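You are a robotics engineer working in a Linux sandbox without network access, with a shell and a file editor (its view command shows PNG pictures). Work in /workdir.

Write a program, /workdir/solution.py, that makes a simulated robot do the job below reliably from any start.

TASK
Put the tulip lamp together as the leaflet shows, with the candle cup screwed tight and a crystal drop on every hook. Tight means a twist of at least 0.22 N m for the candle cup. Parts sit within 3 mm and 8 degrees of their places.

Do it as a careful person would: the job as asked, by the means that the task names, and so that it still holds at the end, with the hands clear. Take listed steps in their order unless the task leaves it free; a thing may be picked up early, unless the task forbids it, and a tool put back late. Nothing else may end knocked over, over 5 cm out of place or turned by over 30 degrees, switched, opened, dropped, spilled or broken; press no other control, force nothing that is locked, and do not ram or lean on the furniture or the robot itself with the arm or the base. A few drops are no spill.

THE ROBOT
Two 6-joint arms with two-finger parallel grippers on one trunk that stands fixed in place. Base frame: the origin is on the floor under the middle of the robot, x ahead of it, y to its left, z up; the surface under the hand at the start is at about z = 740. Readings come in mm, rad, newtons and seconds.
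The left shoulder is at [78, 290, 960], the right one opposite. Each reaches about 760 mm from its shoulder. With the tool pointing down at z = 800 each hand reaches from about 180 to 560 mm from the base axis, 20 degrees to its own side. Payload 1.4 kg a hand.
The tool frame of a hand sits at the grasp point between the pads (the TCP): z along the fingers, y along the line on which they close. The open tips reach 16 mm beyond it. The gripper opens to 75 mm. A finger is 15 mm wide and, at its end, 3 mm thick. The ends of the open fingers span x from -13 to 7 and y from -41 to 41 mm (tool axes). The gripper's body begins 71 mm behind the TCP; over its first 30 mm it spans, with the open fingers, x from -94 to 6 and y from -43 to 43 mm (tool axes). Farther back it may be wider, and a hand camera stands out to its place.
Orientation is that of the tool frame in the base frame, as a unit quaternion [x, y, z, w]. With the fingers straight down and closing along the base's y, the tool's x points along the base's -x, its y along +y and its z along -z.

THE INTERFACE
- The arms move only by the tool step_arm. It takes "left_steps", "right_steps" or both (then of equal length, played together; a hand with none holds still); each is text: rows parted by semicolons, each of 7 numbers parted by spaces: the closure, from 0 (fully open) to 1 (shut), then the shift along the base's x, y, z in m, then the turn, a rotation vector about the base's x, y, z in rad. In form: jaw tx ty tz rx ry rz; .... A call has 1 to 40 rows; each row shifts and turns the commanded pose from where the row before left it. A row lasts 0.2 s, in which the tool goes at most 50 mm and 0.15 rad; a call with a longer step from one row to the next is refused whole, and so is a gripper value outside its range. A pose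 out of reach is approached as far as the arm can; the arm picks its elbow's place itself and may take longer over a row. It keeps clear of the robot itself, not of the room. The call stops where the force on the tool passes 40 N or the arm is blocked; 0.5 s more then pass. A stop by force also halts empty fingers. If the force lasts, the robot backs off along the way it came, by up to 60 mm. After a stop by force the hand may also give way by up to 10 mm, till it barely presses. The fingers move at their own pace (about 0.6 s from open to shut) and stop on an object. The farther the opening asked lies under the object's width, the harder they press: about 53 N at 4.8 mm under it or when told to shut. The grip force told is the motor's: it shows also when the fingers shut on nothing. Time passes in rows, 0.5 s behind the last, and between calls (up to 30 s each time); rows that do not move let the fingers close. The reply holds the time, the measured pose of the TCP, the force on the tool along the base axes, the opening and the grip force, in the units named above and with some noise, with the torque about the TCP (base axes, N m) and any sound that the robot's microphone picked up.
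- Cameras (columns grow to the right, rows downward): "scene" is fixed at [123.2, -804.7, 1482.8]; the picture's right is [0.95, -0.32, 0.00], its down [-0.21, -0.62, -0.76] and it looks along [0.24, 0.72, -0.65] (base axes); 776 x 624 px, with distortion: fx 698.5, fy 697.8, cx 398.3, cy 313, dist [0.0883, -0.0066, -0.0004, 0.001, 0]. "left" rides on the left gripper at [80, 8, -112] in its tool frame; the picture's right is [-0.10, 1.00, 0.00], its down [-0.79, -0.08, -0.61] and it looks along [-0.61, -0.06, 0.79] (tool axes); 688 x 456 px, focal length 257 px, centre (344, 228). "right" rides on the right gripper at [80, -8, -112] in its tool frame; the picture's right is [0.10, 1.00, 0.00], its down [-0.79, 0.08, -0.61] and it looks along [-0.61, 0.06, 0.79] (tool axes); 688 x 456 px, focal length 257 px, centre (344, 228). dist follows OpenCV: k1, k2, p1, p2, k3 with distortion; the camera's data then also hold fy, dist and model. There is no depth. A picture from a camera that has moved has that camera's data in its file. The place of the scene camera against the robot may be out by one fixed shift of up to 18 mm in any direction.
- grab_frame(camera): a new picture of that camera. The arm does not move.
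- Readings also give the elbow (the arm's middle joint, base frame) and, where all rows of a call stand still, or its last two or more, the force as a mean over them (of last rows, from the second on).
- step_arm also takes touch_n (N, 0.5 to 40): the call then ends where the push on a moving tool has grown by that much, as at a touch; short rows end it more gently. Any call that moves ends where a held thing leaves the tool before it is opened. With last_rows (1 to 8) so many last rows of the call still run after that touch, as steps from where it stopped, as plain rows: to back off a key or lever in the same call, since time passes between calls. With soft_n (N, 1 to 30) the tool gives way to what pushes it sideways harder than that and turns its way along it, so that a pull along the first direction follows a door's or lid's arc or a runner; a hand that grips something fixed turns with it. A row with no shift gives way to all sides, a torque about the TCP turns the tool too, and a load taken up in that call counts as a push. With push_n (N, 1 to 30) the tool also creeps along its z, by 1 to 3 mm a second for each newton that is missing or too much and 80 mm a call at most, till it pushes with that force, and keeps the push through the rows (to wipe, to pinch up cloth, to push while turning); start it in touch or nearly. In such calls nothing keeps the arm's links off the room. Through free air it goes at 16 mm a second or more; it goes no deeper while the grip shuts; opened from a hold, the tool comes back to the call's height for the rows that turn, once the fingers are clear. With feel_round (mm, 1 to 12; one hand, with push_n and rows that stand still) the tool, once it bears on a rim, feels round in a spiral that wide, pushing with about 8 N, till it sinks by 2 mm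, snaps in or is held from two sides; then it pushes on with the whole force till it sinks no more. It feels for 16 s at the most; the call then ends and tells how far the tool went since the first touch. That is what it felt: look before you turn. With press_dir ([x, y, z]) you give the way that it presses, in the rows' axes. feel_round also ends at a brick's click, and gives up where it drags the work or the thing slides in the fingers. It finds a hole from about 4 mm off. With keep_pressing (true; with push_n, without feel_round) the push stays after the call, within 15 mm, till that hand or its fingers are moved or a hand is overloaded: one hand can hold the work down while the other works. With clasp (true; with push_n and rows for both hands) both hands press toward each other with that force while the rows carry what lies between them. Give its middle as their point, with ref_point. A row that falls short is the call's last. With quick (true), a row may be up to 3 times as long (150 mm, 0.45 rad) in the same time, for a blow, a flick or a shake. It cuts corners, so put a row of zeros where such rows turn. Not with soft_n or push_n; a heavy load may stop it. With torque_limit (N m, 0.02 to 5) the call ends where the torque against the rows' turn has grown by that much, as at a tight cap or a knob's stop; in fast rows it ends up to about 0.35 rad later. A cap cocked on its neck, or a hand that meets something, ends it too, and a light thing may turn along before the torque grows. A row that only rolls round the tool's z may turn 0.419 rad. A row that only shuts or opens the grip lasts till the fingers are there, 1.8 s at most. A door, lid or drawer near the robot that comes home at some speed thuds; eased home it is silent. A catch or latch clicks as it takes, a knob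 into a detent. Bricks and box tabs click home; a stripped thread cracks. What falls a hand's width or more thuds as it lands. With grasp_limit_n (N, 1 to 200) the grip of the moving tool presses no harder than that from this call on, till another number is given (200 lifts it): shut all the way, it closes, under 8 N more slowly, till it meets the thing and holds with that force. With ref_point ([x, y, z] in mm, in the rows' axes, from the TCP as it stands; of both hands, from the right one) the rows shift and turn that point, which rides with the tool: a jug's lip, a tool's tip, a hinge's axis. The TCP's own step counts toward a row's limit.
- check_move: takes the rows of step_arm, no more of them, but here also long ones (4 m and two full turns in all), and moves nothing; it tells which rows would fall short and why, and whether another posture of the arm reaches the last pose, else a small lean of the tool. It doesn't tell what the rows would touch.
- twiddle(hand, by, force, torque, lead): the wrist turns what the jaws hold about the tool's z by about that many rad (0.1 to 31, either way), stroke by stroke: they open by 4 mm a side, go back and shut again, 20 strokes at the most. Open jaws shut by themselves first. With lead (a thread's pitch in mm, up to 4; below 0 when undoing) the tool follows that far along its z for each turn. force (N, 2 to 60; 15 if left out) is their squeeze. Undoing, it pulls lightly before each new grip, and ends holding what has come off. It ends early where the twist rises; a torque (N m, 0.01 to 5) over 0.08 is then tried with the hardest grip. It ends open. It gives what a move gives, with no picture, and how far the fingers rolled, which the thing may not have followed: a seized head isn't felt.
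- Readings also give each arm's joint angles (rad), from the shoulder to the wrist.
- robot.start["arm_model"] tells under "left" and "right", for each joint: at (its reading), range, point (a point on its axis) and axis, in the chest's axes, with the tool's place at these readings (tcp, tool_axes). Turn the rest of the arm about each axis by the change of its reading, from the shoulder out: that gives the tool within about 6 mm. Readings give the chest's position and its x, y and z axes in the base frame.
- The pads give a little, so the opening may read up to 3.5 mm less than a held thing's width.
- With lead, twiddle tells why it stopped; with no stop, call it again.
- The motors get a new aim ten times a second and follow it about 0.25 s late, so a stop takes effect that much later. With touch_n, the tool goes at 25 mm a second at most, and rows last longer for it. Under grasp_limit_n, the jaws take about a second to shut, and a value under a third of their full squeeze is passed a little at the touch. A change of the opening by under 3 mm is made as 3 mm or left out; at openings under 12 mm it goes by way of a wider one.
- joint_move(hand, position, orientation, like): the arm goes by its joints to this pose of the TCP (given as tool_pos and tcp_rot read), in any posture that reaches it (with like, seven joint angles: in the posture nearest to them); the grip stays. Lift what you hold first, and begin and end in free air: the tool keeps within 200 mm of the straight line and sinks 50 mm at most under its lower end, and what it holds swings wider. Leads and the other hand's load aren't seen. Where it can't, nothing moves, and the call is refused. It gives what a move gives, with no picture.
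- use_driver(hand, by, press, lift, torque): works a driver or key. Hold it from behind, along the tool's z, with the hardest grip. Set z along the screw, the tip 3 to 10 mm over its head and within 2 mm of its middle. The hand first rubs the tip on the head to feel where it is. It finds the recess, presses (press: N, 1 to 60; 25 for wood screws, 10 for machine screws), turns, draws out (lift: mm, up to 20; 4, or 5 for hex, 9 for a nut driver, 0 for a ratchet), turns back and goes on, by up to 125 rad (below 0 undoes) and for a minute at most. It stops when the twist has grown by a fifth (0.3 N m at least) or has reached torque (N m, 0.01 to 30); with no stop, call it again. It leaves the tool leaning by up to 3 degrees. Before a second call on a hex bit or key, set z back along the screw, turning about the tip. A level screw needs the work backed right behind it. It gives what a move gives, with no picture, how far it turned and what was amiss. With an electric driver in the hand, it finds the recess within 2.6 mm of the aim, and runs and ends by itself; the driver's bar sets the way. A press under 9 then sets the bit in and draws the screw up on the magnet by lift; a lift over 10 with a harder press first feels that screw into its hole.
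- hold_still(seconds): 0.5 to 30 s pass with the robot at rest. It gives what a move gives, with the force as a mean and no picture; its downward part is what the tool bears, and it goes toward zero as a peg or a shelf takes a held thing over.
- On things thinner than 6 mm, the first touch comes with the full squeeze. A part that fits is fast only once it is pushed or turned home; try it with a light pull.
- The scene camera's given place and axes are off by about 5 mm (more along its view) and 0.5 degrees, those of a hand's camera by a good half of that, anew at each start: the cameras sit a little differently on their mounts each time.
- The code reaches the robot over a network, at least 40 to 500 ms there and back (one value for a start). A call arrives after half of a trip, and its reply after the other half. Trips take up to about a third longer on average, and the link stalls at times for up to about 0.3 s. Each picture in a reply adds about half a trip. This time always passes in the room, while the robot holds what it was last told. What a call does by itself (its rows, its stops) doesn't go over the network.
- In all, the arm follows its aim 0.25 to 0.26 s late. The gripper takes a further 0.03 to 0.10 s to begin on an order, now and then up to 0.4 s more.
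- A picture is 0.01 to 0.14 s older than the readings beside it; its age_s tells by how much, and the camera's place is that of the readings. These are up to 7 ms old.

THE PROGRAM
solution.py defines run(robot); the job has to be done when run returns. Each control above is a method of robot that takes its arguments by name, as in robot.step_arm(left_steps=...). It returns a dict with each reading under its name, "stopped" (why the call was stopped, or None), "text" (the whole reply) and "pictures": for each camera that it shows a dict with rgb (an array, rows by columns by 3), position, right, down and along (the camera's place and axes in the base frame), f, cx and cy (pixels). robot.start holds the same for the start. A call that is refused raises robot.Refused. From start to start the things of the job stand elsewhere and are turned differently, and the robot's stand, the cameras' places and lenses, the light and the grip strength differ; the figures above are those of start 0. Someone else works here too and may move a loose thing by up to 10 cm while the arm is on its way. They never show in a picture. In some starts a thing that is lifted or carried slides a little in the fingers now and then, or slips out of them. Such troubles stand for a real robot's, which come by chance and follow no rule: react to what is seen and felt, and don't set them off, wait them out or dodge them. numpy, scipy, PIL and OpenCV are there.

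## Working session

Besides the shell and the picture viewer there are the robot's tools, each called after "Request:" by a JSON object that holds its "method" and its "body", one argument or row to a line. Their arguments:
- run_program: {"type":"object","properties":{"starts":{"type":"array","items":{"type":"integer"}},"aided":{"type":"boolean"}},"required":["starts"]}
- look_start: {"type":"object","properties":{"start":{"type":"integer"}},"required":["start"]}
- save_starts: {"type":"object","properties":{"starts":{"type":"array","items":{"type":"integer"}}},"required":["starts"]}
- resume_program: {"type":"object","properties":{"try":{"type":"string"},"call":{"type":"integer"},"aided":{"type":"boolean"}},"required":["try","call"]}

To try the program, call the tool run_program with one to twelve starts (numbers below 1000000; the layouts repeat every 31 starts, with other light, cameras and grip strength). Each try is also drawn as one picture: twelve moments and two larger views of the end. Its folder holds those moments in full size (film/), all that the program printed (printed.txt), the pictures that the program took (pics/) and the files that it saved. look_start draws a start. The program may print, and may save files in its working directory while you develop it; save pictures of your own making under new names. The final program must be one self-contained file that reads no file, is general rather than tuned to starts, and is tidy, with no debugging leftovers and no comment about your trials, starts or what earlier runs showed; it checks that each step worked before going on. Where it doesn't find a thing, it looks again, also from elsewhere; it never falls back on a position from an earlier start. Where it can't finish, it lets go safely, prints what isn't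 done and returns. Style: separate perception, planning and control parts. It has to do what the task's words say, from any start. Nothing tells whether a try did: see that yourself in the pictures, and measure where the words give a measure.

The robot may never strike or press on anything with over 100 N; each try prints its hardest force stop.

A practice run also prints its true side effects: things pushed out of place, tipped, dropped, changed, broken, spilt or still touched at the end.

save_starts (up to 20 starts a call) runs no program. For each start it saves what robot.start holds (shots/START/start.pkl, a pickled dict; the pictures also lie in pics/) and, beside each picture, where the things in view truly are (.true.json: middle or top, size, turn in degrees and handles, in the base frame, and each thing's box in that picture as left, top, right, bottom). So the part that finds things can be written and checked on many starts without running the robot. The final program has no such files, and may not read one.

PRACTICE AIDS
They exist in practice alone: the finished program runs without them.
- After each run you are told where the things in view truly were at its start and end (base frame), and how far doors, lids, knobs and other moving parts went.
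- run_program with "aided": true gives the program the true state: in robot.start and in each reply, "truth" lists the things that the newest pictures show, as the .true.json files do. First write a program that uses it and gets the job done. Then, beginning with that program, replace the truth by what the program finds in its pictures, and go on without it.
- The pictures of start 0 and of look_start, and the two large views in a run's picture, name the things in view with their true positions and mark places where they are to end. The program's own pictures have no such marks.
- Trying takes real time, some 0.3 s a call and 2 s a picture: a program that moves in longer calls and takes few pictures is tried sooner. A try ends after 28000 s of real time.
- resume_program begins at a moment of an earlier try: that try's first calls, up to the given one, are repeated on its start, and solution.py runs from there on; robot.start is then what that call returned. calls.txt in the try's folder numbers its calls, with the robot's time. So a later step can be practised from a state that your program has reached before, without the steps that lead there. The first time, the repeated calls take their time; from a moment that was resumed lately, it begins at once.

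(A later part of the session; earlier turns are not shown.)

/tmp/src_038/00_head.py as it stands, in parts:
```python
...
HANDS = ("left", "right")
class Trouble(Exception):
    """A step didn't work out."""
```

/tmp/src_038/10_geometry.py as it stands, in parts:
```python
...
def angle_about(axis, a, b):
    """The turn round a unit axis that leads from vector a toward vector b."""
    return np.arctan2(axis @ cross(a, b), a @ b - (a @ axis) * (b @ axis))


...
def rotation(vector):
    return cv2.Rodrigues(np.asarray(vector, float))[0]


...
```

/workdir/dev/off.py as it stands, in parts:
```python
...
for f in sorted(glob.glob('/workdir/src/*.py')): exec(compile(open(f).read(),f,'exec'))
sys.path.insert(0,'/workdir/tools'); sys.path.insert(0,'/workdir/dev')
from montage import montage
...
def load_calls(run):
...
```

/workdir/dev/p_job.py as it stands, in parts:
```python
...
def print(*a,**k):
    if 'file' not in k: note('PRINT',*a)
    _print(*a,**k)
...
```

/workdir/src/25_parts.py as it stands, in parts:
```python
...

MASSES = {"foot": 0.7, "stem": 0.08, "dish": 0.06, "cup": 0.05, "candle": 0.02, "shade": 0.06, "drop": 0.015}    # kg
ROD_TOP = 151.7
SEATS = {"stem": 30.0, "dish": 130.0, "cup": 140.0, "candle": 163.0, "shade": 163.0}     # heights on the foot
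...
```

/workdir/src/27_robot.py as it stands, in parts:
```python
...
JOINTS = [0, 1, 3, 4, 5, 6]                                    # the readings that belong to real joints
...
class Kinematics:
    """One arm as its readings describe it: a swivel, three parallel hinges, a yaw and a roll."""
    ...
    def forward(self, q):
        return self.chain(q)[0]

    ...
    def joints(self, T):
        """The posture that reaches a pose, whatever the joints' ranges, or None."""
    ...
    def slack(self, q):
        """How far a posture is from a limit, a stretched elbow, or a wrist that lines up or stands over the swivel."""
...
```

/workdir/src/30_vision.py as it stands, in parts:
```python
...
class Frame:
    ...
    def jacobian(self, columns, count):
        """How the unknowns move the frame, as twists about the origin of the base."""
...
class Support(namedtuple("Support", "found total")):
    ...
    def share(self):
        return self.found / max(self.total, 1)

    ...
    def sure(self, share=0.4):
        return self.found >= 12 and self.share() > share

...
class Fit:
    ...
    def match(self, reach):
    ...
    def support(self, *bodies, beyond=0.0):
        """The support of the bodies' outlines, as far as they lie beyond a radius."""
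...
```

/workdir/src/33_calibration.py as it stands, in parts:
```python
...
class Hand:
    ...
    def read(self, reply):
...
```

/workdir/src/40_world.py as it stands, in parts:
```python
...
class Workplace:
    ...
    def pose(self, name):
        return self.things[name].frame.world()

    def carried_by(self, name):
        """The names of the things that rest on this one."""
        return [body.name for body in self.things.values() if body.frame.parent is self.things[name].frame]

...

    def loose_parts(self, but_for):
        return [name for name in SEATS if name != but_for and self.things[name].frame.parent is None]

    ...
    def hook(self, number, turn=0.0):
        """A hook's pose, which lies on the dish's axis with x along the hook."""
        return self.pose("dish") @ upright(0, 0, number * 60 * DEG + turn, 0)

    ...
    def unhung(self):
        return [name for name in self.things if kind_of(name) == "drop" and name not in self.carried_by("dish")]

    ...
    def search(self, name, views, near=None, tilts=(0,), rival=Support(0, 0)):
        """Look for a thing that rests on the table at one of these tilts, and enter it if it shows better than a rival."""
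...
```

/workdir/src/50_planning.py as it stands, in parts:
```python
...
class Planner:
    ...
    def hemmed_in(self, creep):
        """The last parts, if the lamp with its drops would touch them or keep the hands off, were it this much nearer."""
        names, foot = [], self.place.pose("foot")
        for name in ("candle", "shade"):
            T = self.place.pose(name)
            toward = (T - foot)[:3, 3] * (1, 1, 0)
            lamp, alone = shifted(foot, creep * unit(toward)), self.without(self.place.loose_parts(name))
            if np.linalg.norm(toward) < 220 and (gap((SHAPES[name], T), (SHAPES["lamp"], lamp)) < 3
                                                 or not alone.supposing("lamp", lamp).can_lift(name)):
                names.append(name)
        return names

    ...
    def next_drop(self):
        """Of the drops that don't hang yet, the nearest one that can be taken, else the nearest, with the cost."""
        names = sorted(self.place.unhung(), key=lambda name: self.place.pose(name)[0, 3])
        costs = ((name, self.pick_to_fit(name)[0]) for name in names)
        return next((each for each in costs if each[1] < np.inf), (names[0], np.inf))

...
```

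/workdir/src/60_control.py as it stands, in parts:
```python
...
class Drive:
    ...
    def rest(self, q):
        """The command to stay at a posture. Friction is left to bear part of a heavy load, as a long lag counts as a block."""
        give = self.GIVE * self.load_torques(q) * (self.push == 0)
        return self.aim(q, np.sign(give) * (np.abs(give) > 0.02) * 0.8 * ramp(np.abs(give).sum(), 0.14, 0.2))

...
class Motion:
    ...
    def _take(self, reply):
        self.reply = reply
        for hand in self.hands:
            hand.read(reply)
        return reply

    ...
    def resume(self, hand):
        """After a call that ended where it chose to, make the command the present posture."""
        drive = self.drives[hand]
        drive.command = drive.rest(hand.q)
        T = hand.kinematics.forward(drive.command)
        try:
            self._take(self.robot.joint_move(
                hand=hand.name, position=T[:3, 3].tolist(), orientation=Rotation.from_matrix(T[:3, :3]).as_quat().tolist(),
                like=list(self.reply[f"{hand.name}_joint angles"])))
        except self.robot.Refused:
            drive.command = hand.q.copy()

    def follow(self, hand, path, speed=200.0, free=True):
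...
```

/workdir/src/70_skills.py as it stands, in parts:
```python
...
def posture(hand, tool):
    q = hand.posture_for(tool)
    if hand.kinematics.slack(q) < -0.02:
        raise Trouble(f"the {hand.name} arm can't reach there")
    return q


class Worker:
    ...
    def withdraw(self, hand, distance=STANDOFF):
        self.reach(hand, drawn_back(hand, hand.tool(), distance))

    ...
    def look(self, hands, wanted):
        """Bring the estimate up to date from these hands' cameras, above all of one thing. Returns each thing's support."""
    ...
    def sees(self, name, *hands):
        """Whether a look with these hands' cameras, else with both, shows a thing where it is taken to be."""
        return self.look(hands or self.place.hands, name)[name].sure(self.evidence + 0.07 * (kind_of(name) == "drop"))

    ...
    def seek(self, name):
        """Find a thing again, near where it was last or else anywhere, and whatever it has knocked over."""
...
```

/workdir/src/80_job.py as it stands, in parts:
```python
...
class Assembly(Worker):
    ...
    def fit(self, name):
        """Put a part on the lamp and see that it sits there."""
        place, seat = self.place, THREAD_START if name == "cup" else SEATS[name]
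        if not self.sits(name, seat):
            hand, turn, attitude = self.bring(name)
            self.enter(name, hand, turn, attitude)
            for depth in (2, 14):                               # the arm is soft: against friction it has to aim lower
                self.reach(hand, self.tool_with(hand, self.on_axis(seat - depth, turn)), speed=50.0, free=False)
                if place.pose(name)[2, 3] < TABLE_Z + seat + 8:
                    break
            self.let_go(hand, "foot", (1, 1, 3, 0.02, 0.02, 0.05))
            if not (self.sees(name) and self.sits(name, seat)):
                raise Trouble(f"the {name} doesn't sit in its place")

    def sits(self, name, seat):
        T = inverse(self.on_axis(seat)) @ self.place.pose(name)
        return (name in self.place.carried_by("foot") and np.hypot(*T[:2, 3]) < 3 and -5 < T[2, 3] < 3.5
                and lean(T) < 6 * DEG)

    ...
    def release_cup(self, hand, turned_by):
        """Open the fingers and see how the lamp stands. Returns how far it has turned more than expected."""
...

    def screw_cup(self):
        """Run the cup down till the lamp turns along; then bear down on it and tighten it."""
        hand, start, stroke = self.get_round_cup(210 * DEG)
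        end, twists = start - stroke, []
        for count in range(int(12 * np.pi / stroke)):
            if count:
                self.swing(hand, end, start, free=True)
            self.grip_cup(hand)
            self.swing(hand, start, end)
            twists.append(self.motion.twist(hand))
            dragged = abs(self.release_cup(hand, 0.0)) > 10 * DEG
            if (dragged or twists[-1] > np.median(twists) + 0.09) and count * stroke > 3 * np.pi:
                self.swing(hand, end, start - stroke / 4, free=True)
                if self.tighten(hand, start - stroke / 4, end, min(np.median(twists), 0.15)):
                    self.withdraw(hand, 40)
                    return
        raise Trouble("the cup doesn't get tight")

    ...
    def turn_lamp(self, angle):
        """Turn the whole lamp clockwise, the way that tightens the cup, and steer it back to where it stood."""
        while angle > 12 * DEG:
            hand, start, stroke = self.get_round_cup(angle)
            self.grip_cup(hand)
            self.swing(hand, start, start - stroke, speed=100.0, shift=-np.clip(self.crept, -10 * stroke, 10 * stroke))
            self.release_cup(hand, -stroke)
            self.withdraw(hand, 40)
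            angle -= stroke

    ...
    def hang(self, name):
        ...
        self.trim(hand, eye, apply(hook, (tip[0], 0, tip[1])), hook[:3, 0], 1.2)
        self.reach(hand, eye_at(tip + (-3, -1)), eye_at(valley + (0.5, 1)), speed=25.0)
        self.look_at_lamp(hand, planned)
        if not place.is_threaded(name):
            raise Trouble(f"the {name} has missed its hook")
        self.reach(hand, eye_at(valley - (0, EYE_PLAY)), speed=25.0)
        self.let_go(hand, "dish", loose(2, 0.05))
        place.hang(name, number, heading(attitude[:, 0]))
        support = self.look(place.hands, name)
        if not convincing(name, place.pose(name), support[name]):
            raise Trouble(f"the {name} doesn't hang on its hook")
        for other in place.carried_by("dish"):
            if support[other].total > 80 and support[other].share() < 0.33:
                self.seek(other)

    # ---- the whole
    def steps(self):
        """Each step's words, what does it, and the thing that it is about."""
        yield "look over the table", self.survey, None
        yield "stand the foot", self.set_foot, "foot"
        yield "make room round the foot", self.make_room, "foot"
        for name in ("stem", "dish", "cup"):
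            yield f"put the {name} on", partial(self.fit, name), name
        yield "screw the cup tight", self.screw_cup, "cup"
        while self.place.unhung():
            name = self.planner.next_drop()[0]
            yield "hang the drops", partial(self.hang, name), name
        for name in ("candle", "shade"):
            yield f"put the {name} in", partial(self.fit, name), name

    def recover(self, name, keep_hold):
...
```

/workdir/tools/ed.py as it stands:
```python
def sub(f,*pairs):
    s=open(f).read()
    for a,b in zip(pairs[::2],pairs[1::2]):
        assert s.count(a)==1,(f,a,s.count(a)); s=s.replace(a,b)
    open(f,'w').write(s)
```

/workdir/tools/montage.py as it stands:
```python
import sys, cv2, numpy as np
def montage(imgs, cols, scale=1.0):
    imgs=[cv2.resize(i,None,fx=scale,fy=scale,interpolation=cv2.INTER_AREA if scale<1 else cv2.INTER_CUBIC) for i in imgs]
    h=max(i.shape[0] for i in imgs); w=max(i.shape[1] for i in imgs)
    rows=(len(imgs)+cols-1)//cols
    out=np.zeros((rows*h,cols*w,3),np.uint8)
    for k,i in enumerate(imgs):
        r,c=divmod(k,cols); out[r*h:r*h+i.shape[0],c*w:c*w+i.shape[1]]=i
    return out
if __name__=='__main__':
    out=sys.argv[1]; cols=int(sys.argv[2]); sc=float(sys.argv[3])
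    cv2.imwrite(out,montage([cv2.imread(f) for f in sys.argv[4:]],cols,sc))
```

```bash
cd /workdir && cat > tools/stat_bias.py <<'E'
import sys,glob,re
import numpy as np
for pre in sys.argv[1:]:
  for d in sorted(glob.glob(f'/workdir/runs/{pre}*')):
    step=''; first={}; mx={}; last={}
    for l in open(d+'/log.txt'):
        m=re.match(r' *\d+ +\d+s +\d+c (\w+ ?\w*)',l)
        if m and not m[1].startswith(('PRINT','recover')): step=m[1]
        m=re.search(r'follow ([LR]) .*bias\[([^\]]*)\]',l)
        if m:
            b=np.array(m[2].split(),float); h=m[1]
            if np.abs(b).max()>mx.get(h,(0,))[0]: mx[h]=(np.abs(b).max(),b.astype(int).tolist(),l.split()[0],step)
            if np.abs(b).max()>24 and h not in first: first[h]=(l.split()[0],step)
            last[h]=b.astype(int).tolist()
    for h in first: print(d[-12:],h,'first',first[h],'max',mx[h][1:],'last',last[h])
E
python3 tools/stat_bias.py 045 046 047 048 049
```

```text
045_start186 L first ('472', 'fit shade') max ([-2, 0, -15, 27, 1, -7], '472', 'fit shade') last [-4, 2, -18, 16, 2, -8]
045_start191 R first ('185', 'hang drop') max ([3, 37, 8, -50, -3, 5], '353', 'hang drop') last [5, -3, 32, -42, -2, 8]
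045_start194 L first ('345', 'hang drop') max ([-5, -10, -13, 30, -2, -9], '424', 'fit candle') last [-8, 3, -29, 20, 3, -11]
045_start198 L first ('244', 'hang drop') max ([-1, 12, -25, 13, 0, 0], '244', 'hang drop') last [0, 0, -6, -1, 6, -1]
045_start209 R first ('207', 'screw_cup') max ([0, 10, -9, 30, -3, 1], '209', 'screw_cup') last [-1, 4, 5, -14, -5, -1]
046_start217 L first ('245', 'hang drop') max ([-6, 14, -41, 24, -4, -7], '477', 'fit shade') last [-4, 19, -40, 21, -1, -7]
046_start222 R first ('217', 'hang drop') max ([-4, 37, 5, -46, -5, 0], '244', 'hang drop') last [-4, -4, 29, -34, -3, -4]
046_start225 L first ('430', 'fit candle') max ([12, 10, -39, 16, 13, 9], '489', 'fit shade') last [11, 6, -37, 19, 8, 9]
047_start251 R first ('468', 'fit shade') max ([-8, -6, 29, -35, -3, -1], '468', 'fit shade') last [-12, -4, 18, -22, -7, -8]
047_start252 R first ('430', 'fit shade') max ([-2, 14, -37, 21, 1, -2], '434', 'fit shade') last [-1, 9, -25, 14, 0, -1]
047_start254 R first ('279', 'hang drop') max ([1, -5, 29, -20, 5, -4], '281', 'hang drop') last [-4, -2, 16, -10, -2, -9]
047_start257 L first ('286', 'hang drop') max ([0, -15, 28, -12, 1, 2], '286', 'hang drop') last [-5, -18, 20, -8, -3, -6]
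047_start263 L first ('205', 'screw_cup') max ([2, -12, 50, -40, 3, 7], '456', 'hang drop') last [-3, -8, 39, -34, 2, 1]
048_start284 R first ('211', 'screw_cup') max ([5, 31, 9, -46, 3, 4], '429', 'hang drop') last [8, 1, 30, -36, 2, 3]
048_start284 L first ('503', 'fit shade') max ([4, -21, 28, -12, 3, 2], '503', 'fit shade') last [-1, -11, 3, 5, -3, -2]
048_start292 L first ('253', 'hang drop') max ([-6, 3, -26, 34, -7, -9], '353', 'hang drop') last [-4, -3, -24, 30, -4, -8]
048_start294 L first ('221', 'hang drop') max ([0, -16, 37, -24, 0, -2], '348', 'hang drop') last [1, -12, 22, -21, 2, 1]
048_start298 L first ('432', 'fit shade') max ([-3, 10, -26, 8, -4, 6], '432', 'fit shade') last [-3, 6, -16, 5, -7, 7]
048_start306 L first ('190', 'screw_cup') max ([-13, 28, 20, -50, -6, -8], '387', 'hang drop') last [-13, -1, 30, -44, -8, -14]
049_start313 R first ('182', 'screw_cup') max ([-3, -6, 25, -16, 3, -5], '182', 'screw_cup') last [-5, -8, 11, -2, 1, -7]
049_start315 R first ('217', 'hang drop') max ([-2, 27, -7, -20, 1, -4], '231', 'hang drop') last [1, 5, 10, -15, -3, 1]
049_start319 L first ('506', 'fit shade') max ([-3, -7, 15, -32, 8, -5], '506', 'fit shade') last [-4, -3, 14, -23, 3, -2]
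049_start323 L first ('224', 'screw_cup') max ([-2, -10, 33, -23, -5, -2], '275', 'hang drop') last [-4, -10, 21, -14, -1, -4]
049_start328 L first ('250', 'hang drop') max ([-9, -13, 27, -8, -2, -6], '341', 'hang drop') last [-5, -20, 15, 3, 1, -3]
049_start330 L first ('463', 'fit shade') max ([-6, 4, -25, 7, -3, -7], '463', 'fit shade') last [-2, 6, -18, 2, -3, -4]
049_start333 R first ('195', 'screw_cup') max ([3, -21, 33, -26, 7, 4], '428', 'fit shade') last [1, -17, 24, -14, 12, -2]
```

```bash
cd /workdir && cat > /tmp/t.py <<'E'
exec(open('/workdir/dev/off.py').read())
run=glob.glob('/workdir/runs/048_start284')[0]
calls=list(load_calls(run))
st=calls[0][3]
K=Kinematics(st['arm_model']['right'],np.array(st['chest position']))
print(np.round(K.range,2), 'bend0',angle_about(K.axes[1], K.points[2] - K.points[1], K.points[3] - K.points[2])-K.rest[2])
T=pose(st['right_tool_pos'],Rotation.from_quat(st['right_tcp_rot']).as_matrix())
for n,name,a,r in calls[1:]:
    if name=='joint_move' and a['hand']=='right':
        T=pose(a['position'],Rotation.from_quat(a['orientation']).as_matrix()); print(n,'joint_move')
    if name=='step_arm' and 'right_steps' in a:
        qs=[]
        for row in a['right_steps'].split(';'):
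            v=np.array(row.split(),float); T=pose(T[:3,3]+1000*v[1:4],rotation(v[4:])@T[:3,:3]); qs.append(K.joints(T))
        if 150<=n<=226:
            ok=[q for q in qs if q is not None]
            print(n,len(qs),len(ok),'min q3 %.2f'%min(q[2] for q in ok),'min slack %.3f'%min(K.slack(q) for q in ok),'cmd-read',np.round(T[:3,3]-r['right_tool_pos'],1))
E
python3 /tmp/t.py | cut -c1-230
```

```text
[[-2.58  3.02]
 [-1.54  2.06]
 [ 0.03  3.05]
 [-1.54  1.54]
 [ 0.03  3.11]
 [-2.06  2.06]] bend0 -0.24027562854574325
95 joint_move
152 17 17 min q3 1.90 min slack 0.251 cmd-read [0.6 0.7 2.5]
170 2 2 min q3 2.62 min slack 0.433 cmd-read [0.7 0.7 2.4]
172 18 18 min q3 0.94 min slack 0.143 cmd-read [-0.1  2.   3.1]
174 8 8 min q3 0.81 min slack 0.049 cmd-read [0.4 1.2 1.6]
176 4 4 min q3 0.85 min slack 0.084 cmd-read [-0.1  1.8  1.3]
177 2 2 min q3 0.85 min slack 0.084 cmd-read [-0.3  2.1  1.1]
178 36 36 min q3 0.83 min slack 0.058 cmd-read [ 0.6 -0.7 -5.7]
179 2 2 min q3 0.83 min slack 0.058 cmd-read [ 0.1 -0.3 -6.3]
181 35 35 min q3 0.85 min slack 0.091 cmd-read [ 0.5 -0.3  0.6]
182 2 2 min q3 0.87 min slack 0.103 cmd-read [ 0.5 -0.4  0.5]
183 34 34 min q3 0.84 min slack 0.064 cmd-read [-0.3  1.7 -6.6]
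184 2 2 min q3 0.84 min slack 0.064 cmd-read [-0.2  1.6 -7.8]
186 35 35 min q3 0.86 min slack 0.093 cmd-read [ 0.2 -0.8 -0.3]
187 2 2 min q3 0.87 min slack 0.105 cmd-read [ 0.4 -0.9 -0.5]
188 34 34 min q3 0.84 min slack 0.069 cmd-read [-0.4  2.  -7.8]
189 2 2 min q3 0.84 min slack 0.069 cmd-read [ 0.6  2.2 -8.6]
191 35 35 min q3 0.87 min slack 0.101 cmd-read [ 0.5  0.6 -1.6]
192 2 2 min q3 0.88 min slack 0.113 cmd-read [-0.2  0.6 -1.7]
193 34 34 min q3 0.85 min slack 0.074 cmd-read [-0.7  0.3 -8.8]
194 2 2 min q3 0.85 min slack 0.074 cmd-read [-0.1  1.6 -8.8]
196 35 35 min q3 0.87 min slack 0.106 cmd-read [ 0.6 -0.8 -2.7]
197 2 2 min q3 0.89 min slack 0.118 cmd-read [ 0.2 -0.8 -2.7]
198 34 34 min q3 0.86 min slack 0.082 cmd-read [ -1.5   0.3 -10.9]
199 2 2 min q3 0.86 min slack 0.082 cmd-read [ -1.7   0.5 -11. ]
201 35 35 min q3 0.88 min slack 0.110 cmd-read [ 1.7 -0.  -4.7]
202 2 2 min q3 0.89 min slack 0.122 cmd-read [ 0.2 -0.7 -5.1]
203 34 34 min q3 0.86 min slack 0.087 cmd-read [ -0.4  -1.5 -12.6]
204 2 2 min q3 0.86 min slack 0.087 cmd-read [ -1.   -1.2 -13.1]
206 35 35 min q3 0.87 min slack 0.110 cmd-read [ 0.5  0.3 -6.1]
207 2 2 min q3 0.88 min slack 0.122 cmd-read [ 0.3  0.6 -6.1]
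208 34 34 min q3 0.86 min slack 0.087 cmd-read [  1.9   0.4 -14.6]
209 2 2 min q3 0.86 min slack 0.087 cmd-read [  1.8  -0.1 -15.1]
211 27 27 min q3 0.92 min slack 0.149 cmd-read [ 1.2 -0.2 -6.6]
212 2 2 min q3 1.07 min slack 0.339 cmd-read [ 0.4  0.1 -6.7]
213 4 4 min q3 1.08 min slack 0.343 cmd-read [-25.  -11.8 -60.1]
214 7 7 min q3 1.14 min slack 0.373 cmd-read [-24.  -13.  -59.8]
215 7 7 min q3 1.15 min slack 0.381 cmd-read [-24.1 -13.  -59.8]
216 4 4 min q3 1.12 min slack 0.366 cmd-read [ 0.2 -1.2 -7.2]
217 2 2 min q3 1.12 min slack 0.366 cmd-read [ 0.  -0.9 -7.4]
219 8 8 min q3 1.01 min slack 0.309 cmd-read [ 0.5 -1.8 -3.6]
220 2 2 min q3 1.02 min slack 0.316 cmd-read [ 0.4 -1.7 -4.4]
221 23 23 min q3 1.03 min slack 0.182 cmd-read [ 1.  -0.4 -5.1]
223 10 10 min q3 2.61 min slack 0.307 cmd-read [ 2.5 -0.6 -7.5]
225 5 5 min q3 2.56 min slack 0.456 cmd-read [ 3.4  0.4 -6.3]
226 3 3 min q3 2.59 min slack 0.464 cmd-read [ 0.6  0.  -2.9]
```

```bash
cd /workdir && cat > tools/cmd_drift.py <<'E'
exec(open('/workdir/dev/off.py').read())
import re
for pre in sys.argv[1:]:
 for run in sorted(glob.glob('/workdir/runs/'+pre+'*')):
  calls={n:(name,a,r) for n,name,a,r in load_calls(run)}; st=calls[0][2]
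  out={'L':[], 'R':[]}; step=''
  K={h[0].upper():(h,Kinematics(st['arm_model'][h],np.array(st['chest position']))) for h in HANDS}
  for l in open(run+'/log.txt'):
    m=re.match(r' *\d+ +\d+s +\d+c (\w+ ?\w*)',l)
    if m and not m[1].startswith(('PRINT','recover')): step=m[1]+' '+l.split()[0]
    m=re.search(r'follow ([LR]) .*bias\[([^\]]*)\]',l)
    if m:
        h,k=K[m[1]]; n=int(l.split()[0]); q=np.array(calls[n][2][h+'_joint angles'])[JOINTS]; b=np.array(m[2].split(),float)/1000
        out[m[1]].append((step,k.jacobian(q)@b))
  print(run[-12:])
  for h in 'LR':
    steps=list(dict.fromkeys(s for s,_ in out[h])); line=[]
    for s in steps:
        d=[x for t,x in out[h] if t==s]
        if len(d)>=6: line.append('%s:%s'%(s.split()[-2][:5],' '.join('%d'%round(v) for v in np.mean(d[len(d)//2:],0)[:3])))
    print('  ',h,' | '.join(line))
E
python3 tools/cmd_drift.py 048_start284 048_start306 047_start263 046_start217 046_start225 049_start319 049_start329 049_start325
```

```text
048_start284
   L set_f:1 -1 3 | stem:2 -1 4 | cup:-1 -2 5 | candl:-3 1 2 | shade:-3 0 1 | shade:-1 -1 4
   R dish:1 -3 -2 | dish:1 -1 -1 | screw:0 -1 -6 | drop:2 0 -8 | drop:1 2 -9 | drop:1 1 -10 | drop:1 1 -8 | drop:1 1 -8 | drop:0 1 -9 | drop:2 2 -10 | shade:5 4 -6
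048_start306
   L set_f:-1 0 -1 | stem:1 -1 3 | dish:1 -1 1 | cup:-1 0 -1 | screw:-2 2 -4 | drop:2 3 -5 | drop:2 3 -10 | drop:2 4 -6 | drop:2 5 -9 | candl:7 3 -15 | shade:7 1 -4
   R drop:0 1 -1 | drop:0 1 -1 | drop:-2 2 -2
047_start263
   L stem:1 2 2 | dish:0 1 -1 | cup:4 0 3 | screw:0 0 -4 | drop:-1 0 -7 | drop:0 1 -8 | drop:-1 0 -7 | drop:-2 -1 -6 | drop:-2 -1 -9 | candl:0 0 -9 | shade:0 -1 -7 | shade:1 -2 -5 | shade:0 -1 -6 | shade:-1 -1 -6 | shade:4 0 -5
   R set_f:2 -1 -1 | drop:0 -1 0 | drop:1 0 1 | drop:1 -1 0 | drop:1 -1 0 | drop:0 -2 0 | drop:1 -1 0
046_start217
   L surve:-1 0 0 | set_f:-2 1 -2 | dish:0 0 -2 | cup:2 -1 1 | screw:0 1 1 | drop:1 1 3 | drop:1 1 4 | drop:1 0 2 | drop:3 1 3 | candl:2 2 2 | shade:3 1 6
   R surve:0 0 -1 | stem:3 2 2 | drop:0 1 0 | drop:1 0 0 | drop:1 1 0 | drop:0 0 -1
046_start225
   L dish:1 0 0 | cup:0 0 0 | screw:0 -1 2 | drop:-1 -2 5 | drop:0 -2 4 | drop:0 -2 5 | drop:0 -2 6 | drop:0 -3 5 | candl:0 -2 7 | shade:2 -2 9
   R set_f:1 0 -2 | stem:2 1 2 | stem:2 3 5 | drop:1 0 1 | drop:0 1 1 | drop:0 1 2 | drop:0 1 1 | drop:0 0 1 | drop:0 1 2
049_start319
   L set_f:0 0 -1 | stem:1 0 2 | dish:-1 0 -1 | cup:2 -1 1 | screw:0 -1 -3 | drop:2 0 -1 | drop:2 1 -2 | drop:1 1 -4 | drop:1 1 -4 | drop:1 2 -3 | candl:2 1 -2 | shade:3 1 2
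   R drop:0 0 -2 | drop:1 -1 -2 | drop:0 -1 -2 | drop:0 -1 -1 | drop:1 -2 -2 | drop:1 -2 -3
049_start329
   L dish:0 0 -1 | cup:0 0 1 | screw:-2 -1 0 | drop:-1 -1 -1 | drop:0 -1 -1 | drop:-1 -1 -2 | drop:-2 -2 -1 | candl:-2 -1 -1 | shade:2 -2 4
   R set_f:0 -1 -1 | stem:1 1 4 | drop:0 0 -1 | drop:0 1 2 | drop:0 1 0 | drop:0 0 0 | drop:-1 -1 0 | drop:0 0 0
049_start325
   L set_f:1 1 -1 | stem:2 1 2 | dish:-1 1 -2 | cup:1 1 1 | screw:0 0 -5 | drop:0 1 -5 | drop:2 2 -5 | candl:1 2 -3 | shade:2 2 2
   R drop:0 0 -1 | drop:-1 1 -2 | drop:0 0 -1 | drop:0 0 0 | drop:1 -1 0 | drop:0 0 0
```

```bash
cd /workdir && sed -n 40,60p dev/trace.py; cat > tools/stat_mass.py <<'E'
import sys,glob,re
import numpy as np
R={}
num=lambda s:np.array(s.split(),float)
for pre in sys.argv[1:]:
  for d in sorted(glob.glob(f'/workdir/runs/{pre}*')):
    kind=None; free={'L':[], 'R':[]}; held={'L':[], 'R':[]}; bias={'L':np.zeros(6),'R':np.zeros(6)}
    for l in open(d+'/log.txt'):
        m=re.search(r' pick_up (\w+)',l)
        if m and '!!' not in l: kind=m[1]
        m=re.search(r'follow ([LR]) miss\[([^\]]*)\] q\[([^\]]*)\] bias\[([^\]]*)\] load\[([^\]]*)\]',l)
        if m:
            h=m[1]; q,b,ld=num(m[3]),num(m[4]),num(m[5]); learned=np.abs(b-bias[h]).max()>0; need=(bias[h]+q)[1:5]; bias[h]=b
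            if not learned: continue
            if np.abs(ld).max()==0:
                if held[h] and len(free[h])>2:
                    k=held[h][0][0]; R.setdefault(k,[]).append((np.mean([x[1] for x in held[h]],0)-np.mean(free[h][-5:],0),np.mean([x[2] for x in held[h]],0)))
                held[h]=[]; free[h].append(need)
            elif ld[0]>0: held[h].append((kind,need,ld))
for k,v in R.items():
    r=np.array([x[0] for x in v]); l=np.array([x[1] for x in v])
    print(k,len(v),'resid',np.round(np.median(r,0),1),'sd',np.round(r.std(0),1),'load',np.round(np.median(l,0),1))
E
python3 tools/stat_mass.py 045 046 047 048 049
```

```text
def _look(self,r,hands,wanted):
    W=self.place; held=[h.held.name for h in W.hands if h.held]
    s=''.join(_fmt(h) for h in hands)+' '+' '.join('%s%s:%d/%d'%(k[:2],k[5:] if 'drop' in k else '',100*v.share(),v.total) for k,v in r.items() if v.total>9 and (k in held or v.share()<0.33 or v.total>150 or k=='hooks'))
    if 'foot' not in W.things or 'dish' not in W.things: return s
    for n in held or (W.carried_by('foot')[-1:] if not W.carried_by('dish') or 'candle' in W.carried_by('foot') else [])+W.carried_by('dish')[-1:]: s+=' | '+_rel(W,n)+_truth(W,n)
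    return s
def _follow(self,r,hand,path,*a,**k):
    d=difference(hand.kinematics.forward(hand.q),hand.kinematics.forward(path[-1])); D=self.drives[hand]
    return '%s miss%s q%s bias%s load%s F%s %s'%(_fmt(hand),d[:3].round(1),((path[-1]-hand.q)*1000).round().astype(int),(D.bias*1000).round().astype(int),(D.load_torques(hand.q)*100).round().astype(int)[1:5],np.round(self.reply[hand.name+'_wrist_force']).astype(int),r or '')
for _n in ('survey','pick_up','approach','let_go','make_handy','set_down','watch','park','seek','put_aside','back_out','views_from'): _trace(Worker,_n)
for _n in list(vars(Assembly)):
    if callable(getattr(Assembly,_n)) and _n not in('on_axis','situation','has_entered','swing','grip_cup','look_at_lamp','sits','steps','persist') and not _n.startswith('_') and not isinstance(vars(Assembly)[_n],staticmethod): _trace(Assembly,_n)
_trace(Worker,'look',_look); _trace(Motion,'follow',_follow)
_trace(Motion,'jaws',lambda s,r,h,*a,**k:'%s %s -> %.1f'%(_fmt(h),a,h.opening))
_trace(Worker,'trim',lambda s,r,h,p,t,w,tol,**k:'%s %.2f'%(_fmt(h),np.linalg.norm(np.cross(t-apply(h.tool(),p),w))))
_trace(Motion,'twist',lambda s,r,h:r); _trace(Planner,'turning',lambda s,r,w:r and (r[0].name,'tilt %.0f start %.0f stroke %.0f'%(180-lean(r[1].tool)/DEG,r[2]/DEG,r[3]/DEG)))
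def _nudge(self,hand,change,f=Motion.nudge):
    q=hand.q; f(self,hand,change); note(' '*_depth[0]+'nudge',(change*1000).round(1)[3:5],((hand.q-q)*1000).round(1))
Motion.nudge=_nudge
_trace(Workplace,'search',lambda s,r,k,*a,**kw:'%s %s %s'%(k,r,s.pose(k)[:2,3].round() if r else ''))
_trace(Workplace,'relocate',lambda s,r,k,*a,**kw:'%s %s %s'%(k,r,s.pose(k)[:3,3].round()))
foot 53 resid [2.8 1.7 0.5 0. ] sd [4.1 7.6 6.6 2.2] load [348.5 242.5  79.    0.5]
stem 54 resid [-6.2 -1.3 -8.9 -0. ] sd [2.7 3.8 4.3 2.5] load [40.  29.5 10.2  0. ]
dish 58 resid [-4.4  1.2 -1.5 -0.4] sd [3.4 4.6 5.5 1.9] load [25.1 17.9  3.4  0. ]
cup 53 resid [-3.4 -2.8 -1.   0.5] sd [3.5 5.4 4.3 2. ] load [19.2 14.7  3.3  0. ]
drop 300 resid [ 1.2 -2.2 -0.7 -0.4] sd [5.3 5.7 6.1 3. ] load [6.4 4.8 2.2 0.2]
candle 51 resid [-2.7  3.3  0.4  0.8] sd [6.  6.6 3.4 3. ] load [8.3 6.8 2.  0. ]
shade 71 resid [ -5.2  -1.8 -11.   -1.2] sd [ 8.4 11.6  6.6  4.3] load [25.  21.   7.   2.5]
```

```bash
cd /workdir && python3 - <<'E'
exec(open('/workdir/dev/off.py').read())
for run in sorted(glob.glob('/workdir/runs/04[5-9]*')):
    if 'joint_move' not in open(run+'/calls.txt').read(): continue
    prev=None
    for n,name,a,r in load_calls(run):
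        if name=='joint_move':
            h=a['hand']
            print(run[-12:],n,h,'dt %.1f'%(r['clock']-prev['clock']) if r else None,'moved',np.round(np.array(r[h+'_tool_pos'])-prev[h+'_tool_pos'],1),r['stopped'],[l for l in r['text'].split('\n') if not l.startswith(('left','right','clock','chest'))])
        if r and 'left_tool_pos' in r: prev=r
E
grep -c -i refus runs/04[5-9]*/calls.txt | grep -v ':0'
```

```text
045_start187 74 left dt 1.1 moved [ 0.2 -0.1  0. ] None []
045_start194 32 right dt 0.9 moved [ 0.  -0.4 -0.1] None []
045_start198 325 left dt 0.9 moved [0.9 0.2 0.7] None []
045_start199 159 left dt 1.0 moved [ 0.2 -1.4 -0.6] None ['heard: thud']
046_start222 86 right dt 0.8 moved [-0.4 -0.7 -1.3] None []
046_start236 50 right dt 0.9 moved [-0.2 -0.2 -0.5] None []
046_start247 460 right dt 0.8 moved [1.8 0.2 9.1] None []
047_start261 97 right dt 1.0 moved [ 0.9 -0.9  0.8] None []
048_start284 95 right dt 1.0 moved [ 0.5 -0.5  0. ] None []
048_start290 38 right dt 0.9 moved [ 0.7 -0.1  1.7] None ['stops so far: 1']
048_start306 49 left dt 0.8 moved [-0.3 -0.3 -0.4] None []
049_start328 89 left dt 1.0 moved [-0.4 -0.4  0. ] None []
```

```bash
cd /workdir && n=$(grep -m1 "PRINT Trouble" runs/048_start290/log.txt | awk '{print $1}'); awk -v n=$n '$1+0>=n-12 && $1+0<=n+22' runs/048_start290/log.txt | grep -v nudge | sed 's/ \+[0-9]\+s \+[0-9]\+c//' | cut -c1-170
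```

```text
  26    look R fo:75/218 sh:55/209
  27    follow R miss[ 1.7 -0.8 -0.2] q[ -2   7 -15  15   0   1] bias[ 3  5 -3 -1  0  1] load[0 0 0 0] F[-2 -1  0] 
  28    look R fo:76/265 sh:78/164
  29    follow R miss[ 1.5 -1.4  1.6] q[-3 -1  1 -8 -2 -1] bias[ 1  4 -2 -1 -1  1] load[0 0 0 0] F[ 0 -1  2] 
  30    trim R 1.22
  31   jaws R (0, 200) -> 7.1
  32   follow R miss[-0.4 -0.9 -0.3] q[ -2  -3  11 -14   0   1] bias[ 1  3  2 -2  1  1] load[373 264 106  35] F[ 1  0 -4] 
  33   look R fo:71/237 sh:64/248 | foot[0. 0. 0.] lean0.0 TRUE c[0. 0.] z30.0 t1 ft1
  33  set_down foot R
  34   follow R miss[ 2.4 -2.5  4.3] q[ -5 -14  16  -9  -1  -7] bias[ 0 -2  7 -5  0 -1] load[465 306 134   4] F[ 2  4 -5] 
  35   look R fo:90/238 cu:87/161 | foot[0. 0. 0.] lean0.0 TRUE c[0. 0.] z22.0 t1 ft1
  36   follow R miss[-1.2  0.  -8.4] q[ 2 14 -6  8  0 -3] bias[ 0  3  5 -5  0 -1] load[466 310 138   3] F[ 1  1 -6] 
  37 REPLY step_arm stopped in row 9 (right hand): the arm was blocked; the commanded pose is now the measured one | right joints allow a turn about the tool's z of: [2.0
  38   follow R miss[ 1.5 -1.7 -2.1] q[ -4   7 -16  23  -3  -1] bias[ 0  3  5 -5  0 -1] load[466 306 138   3] F[ 0  1 -4] stopped in row 9 (right hand): the arm was block
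  38   !! set_down the right hand met something
  38  !! set_foot the right hand met something
  38 PRINT Trouble: the right hand met something
  38 recover foot
  38  back_out
  39   follow R miss[0.5 2.5 6.8] q[  2   1 -21   9   1  -1] bias[ 0  3 -1 -2  0 -1] load[464 307 136   3] F[ 2  2 -5] 
  41  look LR fo:77/391 ra:76/378 cu:89/271 ho:89/33 | foot[0. 0. 0.] lean0.0 TRUE c[0. 0.] z23.0 t0 ft0
  41 set_foot
  41  put_aside R
  41   set_down foot R
  42    follow R miss[-2.6 -5.8 -4.6] q[-5 -8 18  5 -1  1] bias[-2  0  5  0  0 -1] load[278 266 137  -3] F[ 1  0 -6] 
  43    look R fo:80/237 sh:52/182 ho:94/28 | foot[0. 0. 0.] lean0.0 TRUE c[0. 0.] z32.0 t1 ft1
  44    follow R miss[ 0.2 -0.2 -1.2] q[ -1   4   4 -10  -2  -2] bias[-2  0  6  0  0 -1] load[272 263 134  -4] F[ 1  1 -5] 
  45    follow R miss[-1.4 -1.9 -3.7] q[-1  3  3  7 -1 -1] bias[-2  0  6  0  0 -1] load[274 244 136  -4] F[ 1  1 -4] 
  45    let_go R None [..6]
  46     jaws R (45,) -> 45.3
  48     follow R miss[-0.2  2.   1.1] q[ 4  2 -5  1  2  3] bias[-1  1  4  0  1 -1] load[0 0 0 0] F[1 0 0] 
  49    look R sh:63/164 ho:90/10
  49  turning ('left', 'tilt 0 start 460 stroke 210')
  49  pick_up foot
  49   approach foot Pick(left,tilt30,az0) [..1]
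  50    jaws L (45,) -> 45.3
  50    park R [..18]
  51     follow R miss[0.5 0.1 5.2] q[  1  -2 -19  15  -1   1] bias[ 0  0 -1  5  1 -1] load[0 0 0 0] F[ 1  0 -1] 
  52    follow L miss[0.2 0.3 2. ] q[ 0 -8  4 -2  1 -2] bias[ 0 -2  2  0  1 -1] load[0 0 0 0] F[0 0 0] 
  53    look L fo:73/368 sh:56/197 ra:80/332
  54    follow L miss[-0.8 -0.9  0.5] q[ 5 -3  3 -4  8  6] bias[ 0 -3  3 -1  3  1] load[0 0 0 0] F[1 0 0] 
  55    look L fo:74/426 sh:56/200 ra:79/348
  56    follow L miss[ 0.8 -2.1  2.8] q[ 2 -5 -2 -4  1  1] bias[ 0 -5  3 -2  4  1] load[0 0 0 0] F[0 0 0] 
  57    trim L 0.40
  58   jaws L (0, 200) -> 7.4
  59   follow L miss[ 2.5 -1.9 -0.7] q[ 0  9 -9 -5  2 -2] bias[ 0 -2  0 -1  5  1] load[275 214  50   1] F[-1  0 -8] 
  60   look L fo:77/401 sh:55/204 ra:78/533 | foot[0. 0. 0.] lean0.0 TRUE c[0. 0.] z31.0 t0 ft0
  60  set_down foot L
```

```bash
cd /workdir && cp -r src /tmp/src_049 && cat > /tmp/e.py <<'E'
import sys; sys.path.insert(0,'/workdir/tools')
from ed import sub
sub('src/25_parts.py','{"foot": 0.7, "stem": 0.08, "dish": 0.06, "cup": 0.05, "candle": 0.02, "shade": 0.06, "drop": 0.015}    # kg',
    '{"foot": 0.7, "stem": 0.17, "dish": 0.1, "cup": 0.08, "candle": 0.02, "shade": 0.16, "drop": 0.015}    # kg')
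sub('src/60_control.py','''        """After a call that ended where it chose to, make the command the present posture."""
        drive = self.drives[hand]
        drive.command = drive.rest(hand.q)
        T = hand.kinematics.forward(drive.command)
        try:
            self._take(self.robot.joint_move(
                hand=hand.name, position=T[:3, 3].tolist(), orientation=Rotation.from_matrix(T[:3, :3]).as_quat().tolist(),
                like=list(self.reply[f"{hand.name}_joint angles"])))
        except self.robot.Refused:
            drive.command = hand.q.copy()
''','''        """After a call that ended where it chose to, go on from the present posture."""
        self.drives[hand].command = hand.q.copy()
        self.recentre(hand)

    def recentre(self, hand):
        """Give the command to stay as a whole pose. Rows give only changes, so their small errors add up."""
        drive = self.drives[hand]
        command = drive.rest(hand.q) - drive.bias
        T = hand.kinematics.forward(command)
        try:
            self._take(self.robot.joint_move(hand=hand.name, position=T[:3, 3].tolist(),
                                             orientation=Rotation.from_matrix(T[:3, :3]).as_quat().tolist(),
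                                             like=list(self.reply[f"{hand.name}_joint angles"])))
        except self.robot.Refused:
            return
        drive.command, drive.bias = command, np.zeros(6)
''')
sub('src/80_job.py','''                    self.withdraw(hand, 40)
                    return
''','''                    self.leave_cup(hand)
                    return
''','''            self.release_cup(hand, -stroke)
            self.withdraw(hand, 40)
''','''            self.release_cup(hand, -stroke)
            self.leave_cup(hand)
''','''    def screw_cup(self):''','''    def leave_cup(self, hand):
        self.withdraw(hand, 40)
        self.motion.recentre(hand)

    def screw_cup(self):''',
'''            if not (self.sees(name) and self.sits(name, seat)):
                raise Trouble(f"the {name} doesn't sit in its place")
''','''            support = self.look(place.hands, name)
            if not (support[name].sure(self.evidence) and self.sits(name, seat)):
                raise Trouble(f"the {name} doesn't sit in its place")
            self.check_drops(support)
''','''        for other in place.carried_by("dish"):
            if support[other].total > 80 and support[other].share() < 0.33:
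                self.seek(other)
''','''        self.check_drops(support)

    def check_drops(self, support):
        """Look for any drop that no longer shows on its hook."""
        for name in self.place.carried_by("dish"):
            if support[name].total > 80 and support[name].share() < 0.33:
                self.seek(name)
''','''        while self.place.unhung():
            name = self.planner.next_drop()[0]
            yield "hang the drops", partial(self.hang, name), name
        for name in ("candle", "shade"):
            yield f"put the {name} in", partial(self.fit, name), name
''','''        yield from self.hangings()
        for name in ("candle", "shade"):
            yield f"put the {name} in", partial(self.fit, name), name
            yield from self.hangings()

    def hangings(self):
        """A step for each drop that doesn't hang, or no longer does."""
        while self.place.unhung():
            name = self.planner.next_drop()[0]
            yield "hang the drops", partial(self.hang, name), name
''')
sub('src/50_planning.py','''        for name in ("candle", "shade"):
            T = self.place.pose(name)
            toward''','''        for name in self.place.loose_parts("stem", "dish", "cup"):
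            T = self.place.pose(name)
            toward''')
sub('src/40_world.py','''    def loose_parts(self, but_for):
        return [name for name in SEATS if name != but_for and''','''    def loose_parts(self, *but_for):
        return [name for name in SEATS if name not in but_for and''')
E
python3 /tmp/e.py; cat dev/p_job.py; sed -i "s/'steps','persist')/'steps','hangings','check_drops','persist')/" dev/trace.py; awk 'length>120 {print FILENAME": "FNR": "length}' src/*.py | wc -l
```

```text
_print=print
def print(*a,**k):
    if 'file' not in k: note('PRINT',*a)
    _print(*a,**k)
def run(robot):
    global REC
    first=0
    if RESUME: A=restore(robot,RESUME); first=int(RESUME.split('snap_s')[1].split('_')[0])
    else: REC=robot=Recorder(robot); A=Assembly(robot)
    try:
        for words,step,name in A.steps():
            k=5 if 'screw' in words else 6+len(A.place.carried_by('dish')) if 'drop' in words else [None,'foot','stem','dish','cup',*'1234567','candle','shade'].index(name)
            if k<first: continue
            if k>0 and 'room' not in words: snapshot(A,'s%d'%k)
            if k==STOP: return
            if not A.persist(step,name): print('Not done:',words); break
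        else: print('The lamp is together.')
        A.persist(A.leave,None,2)
    except Exception: note(traceback.format_exc()); _print('CRASH')
41
```

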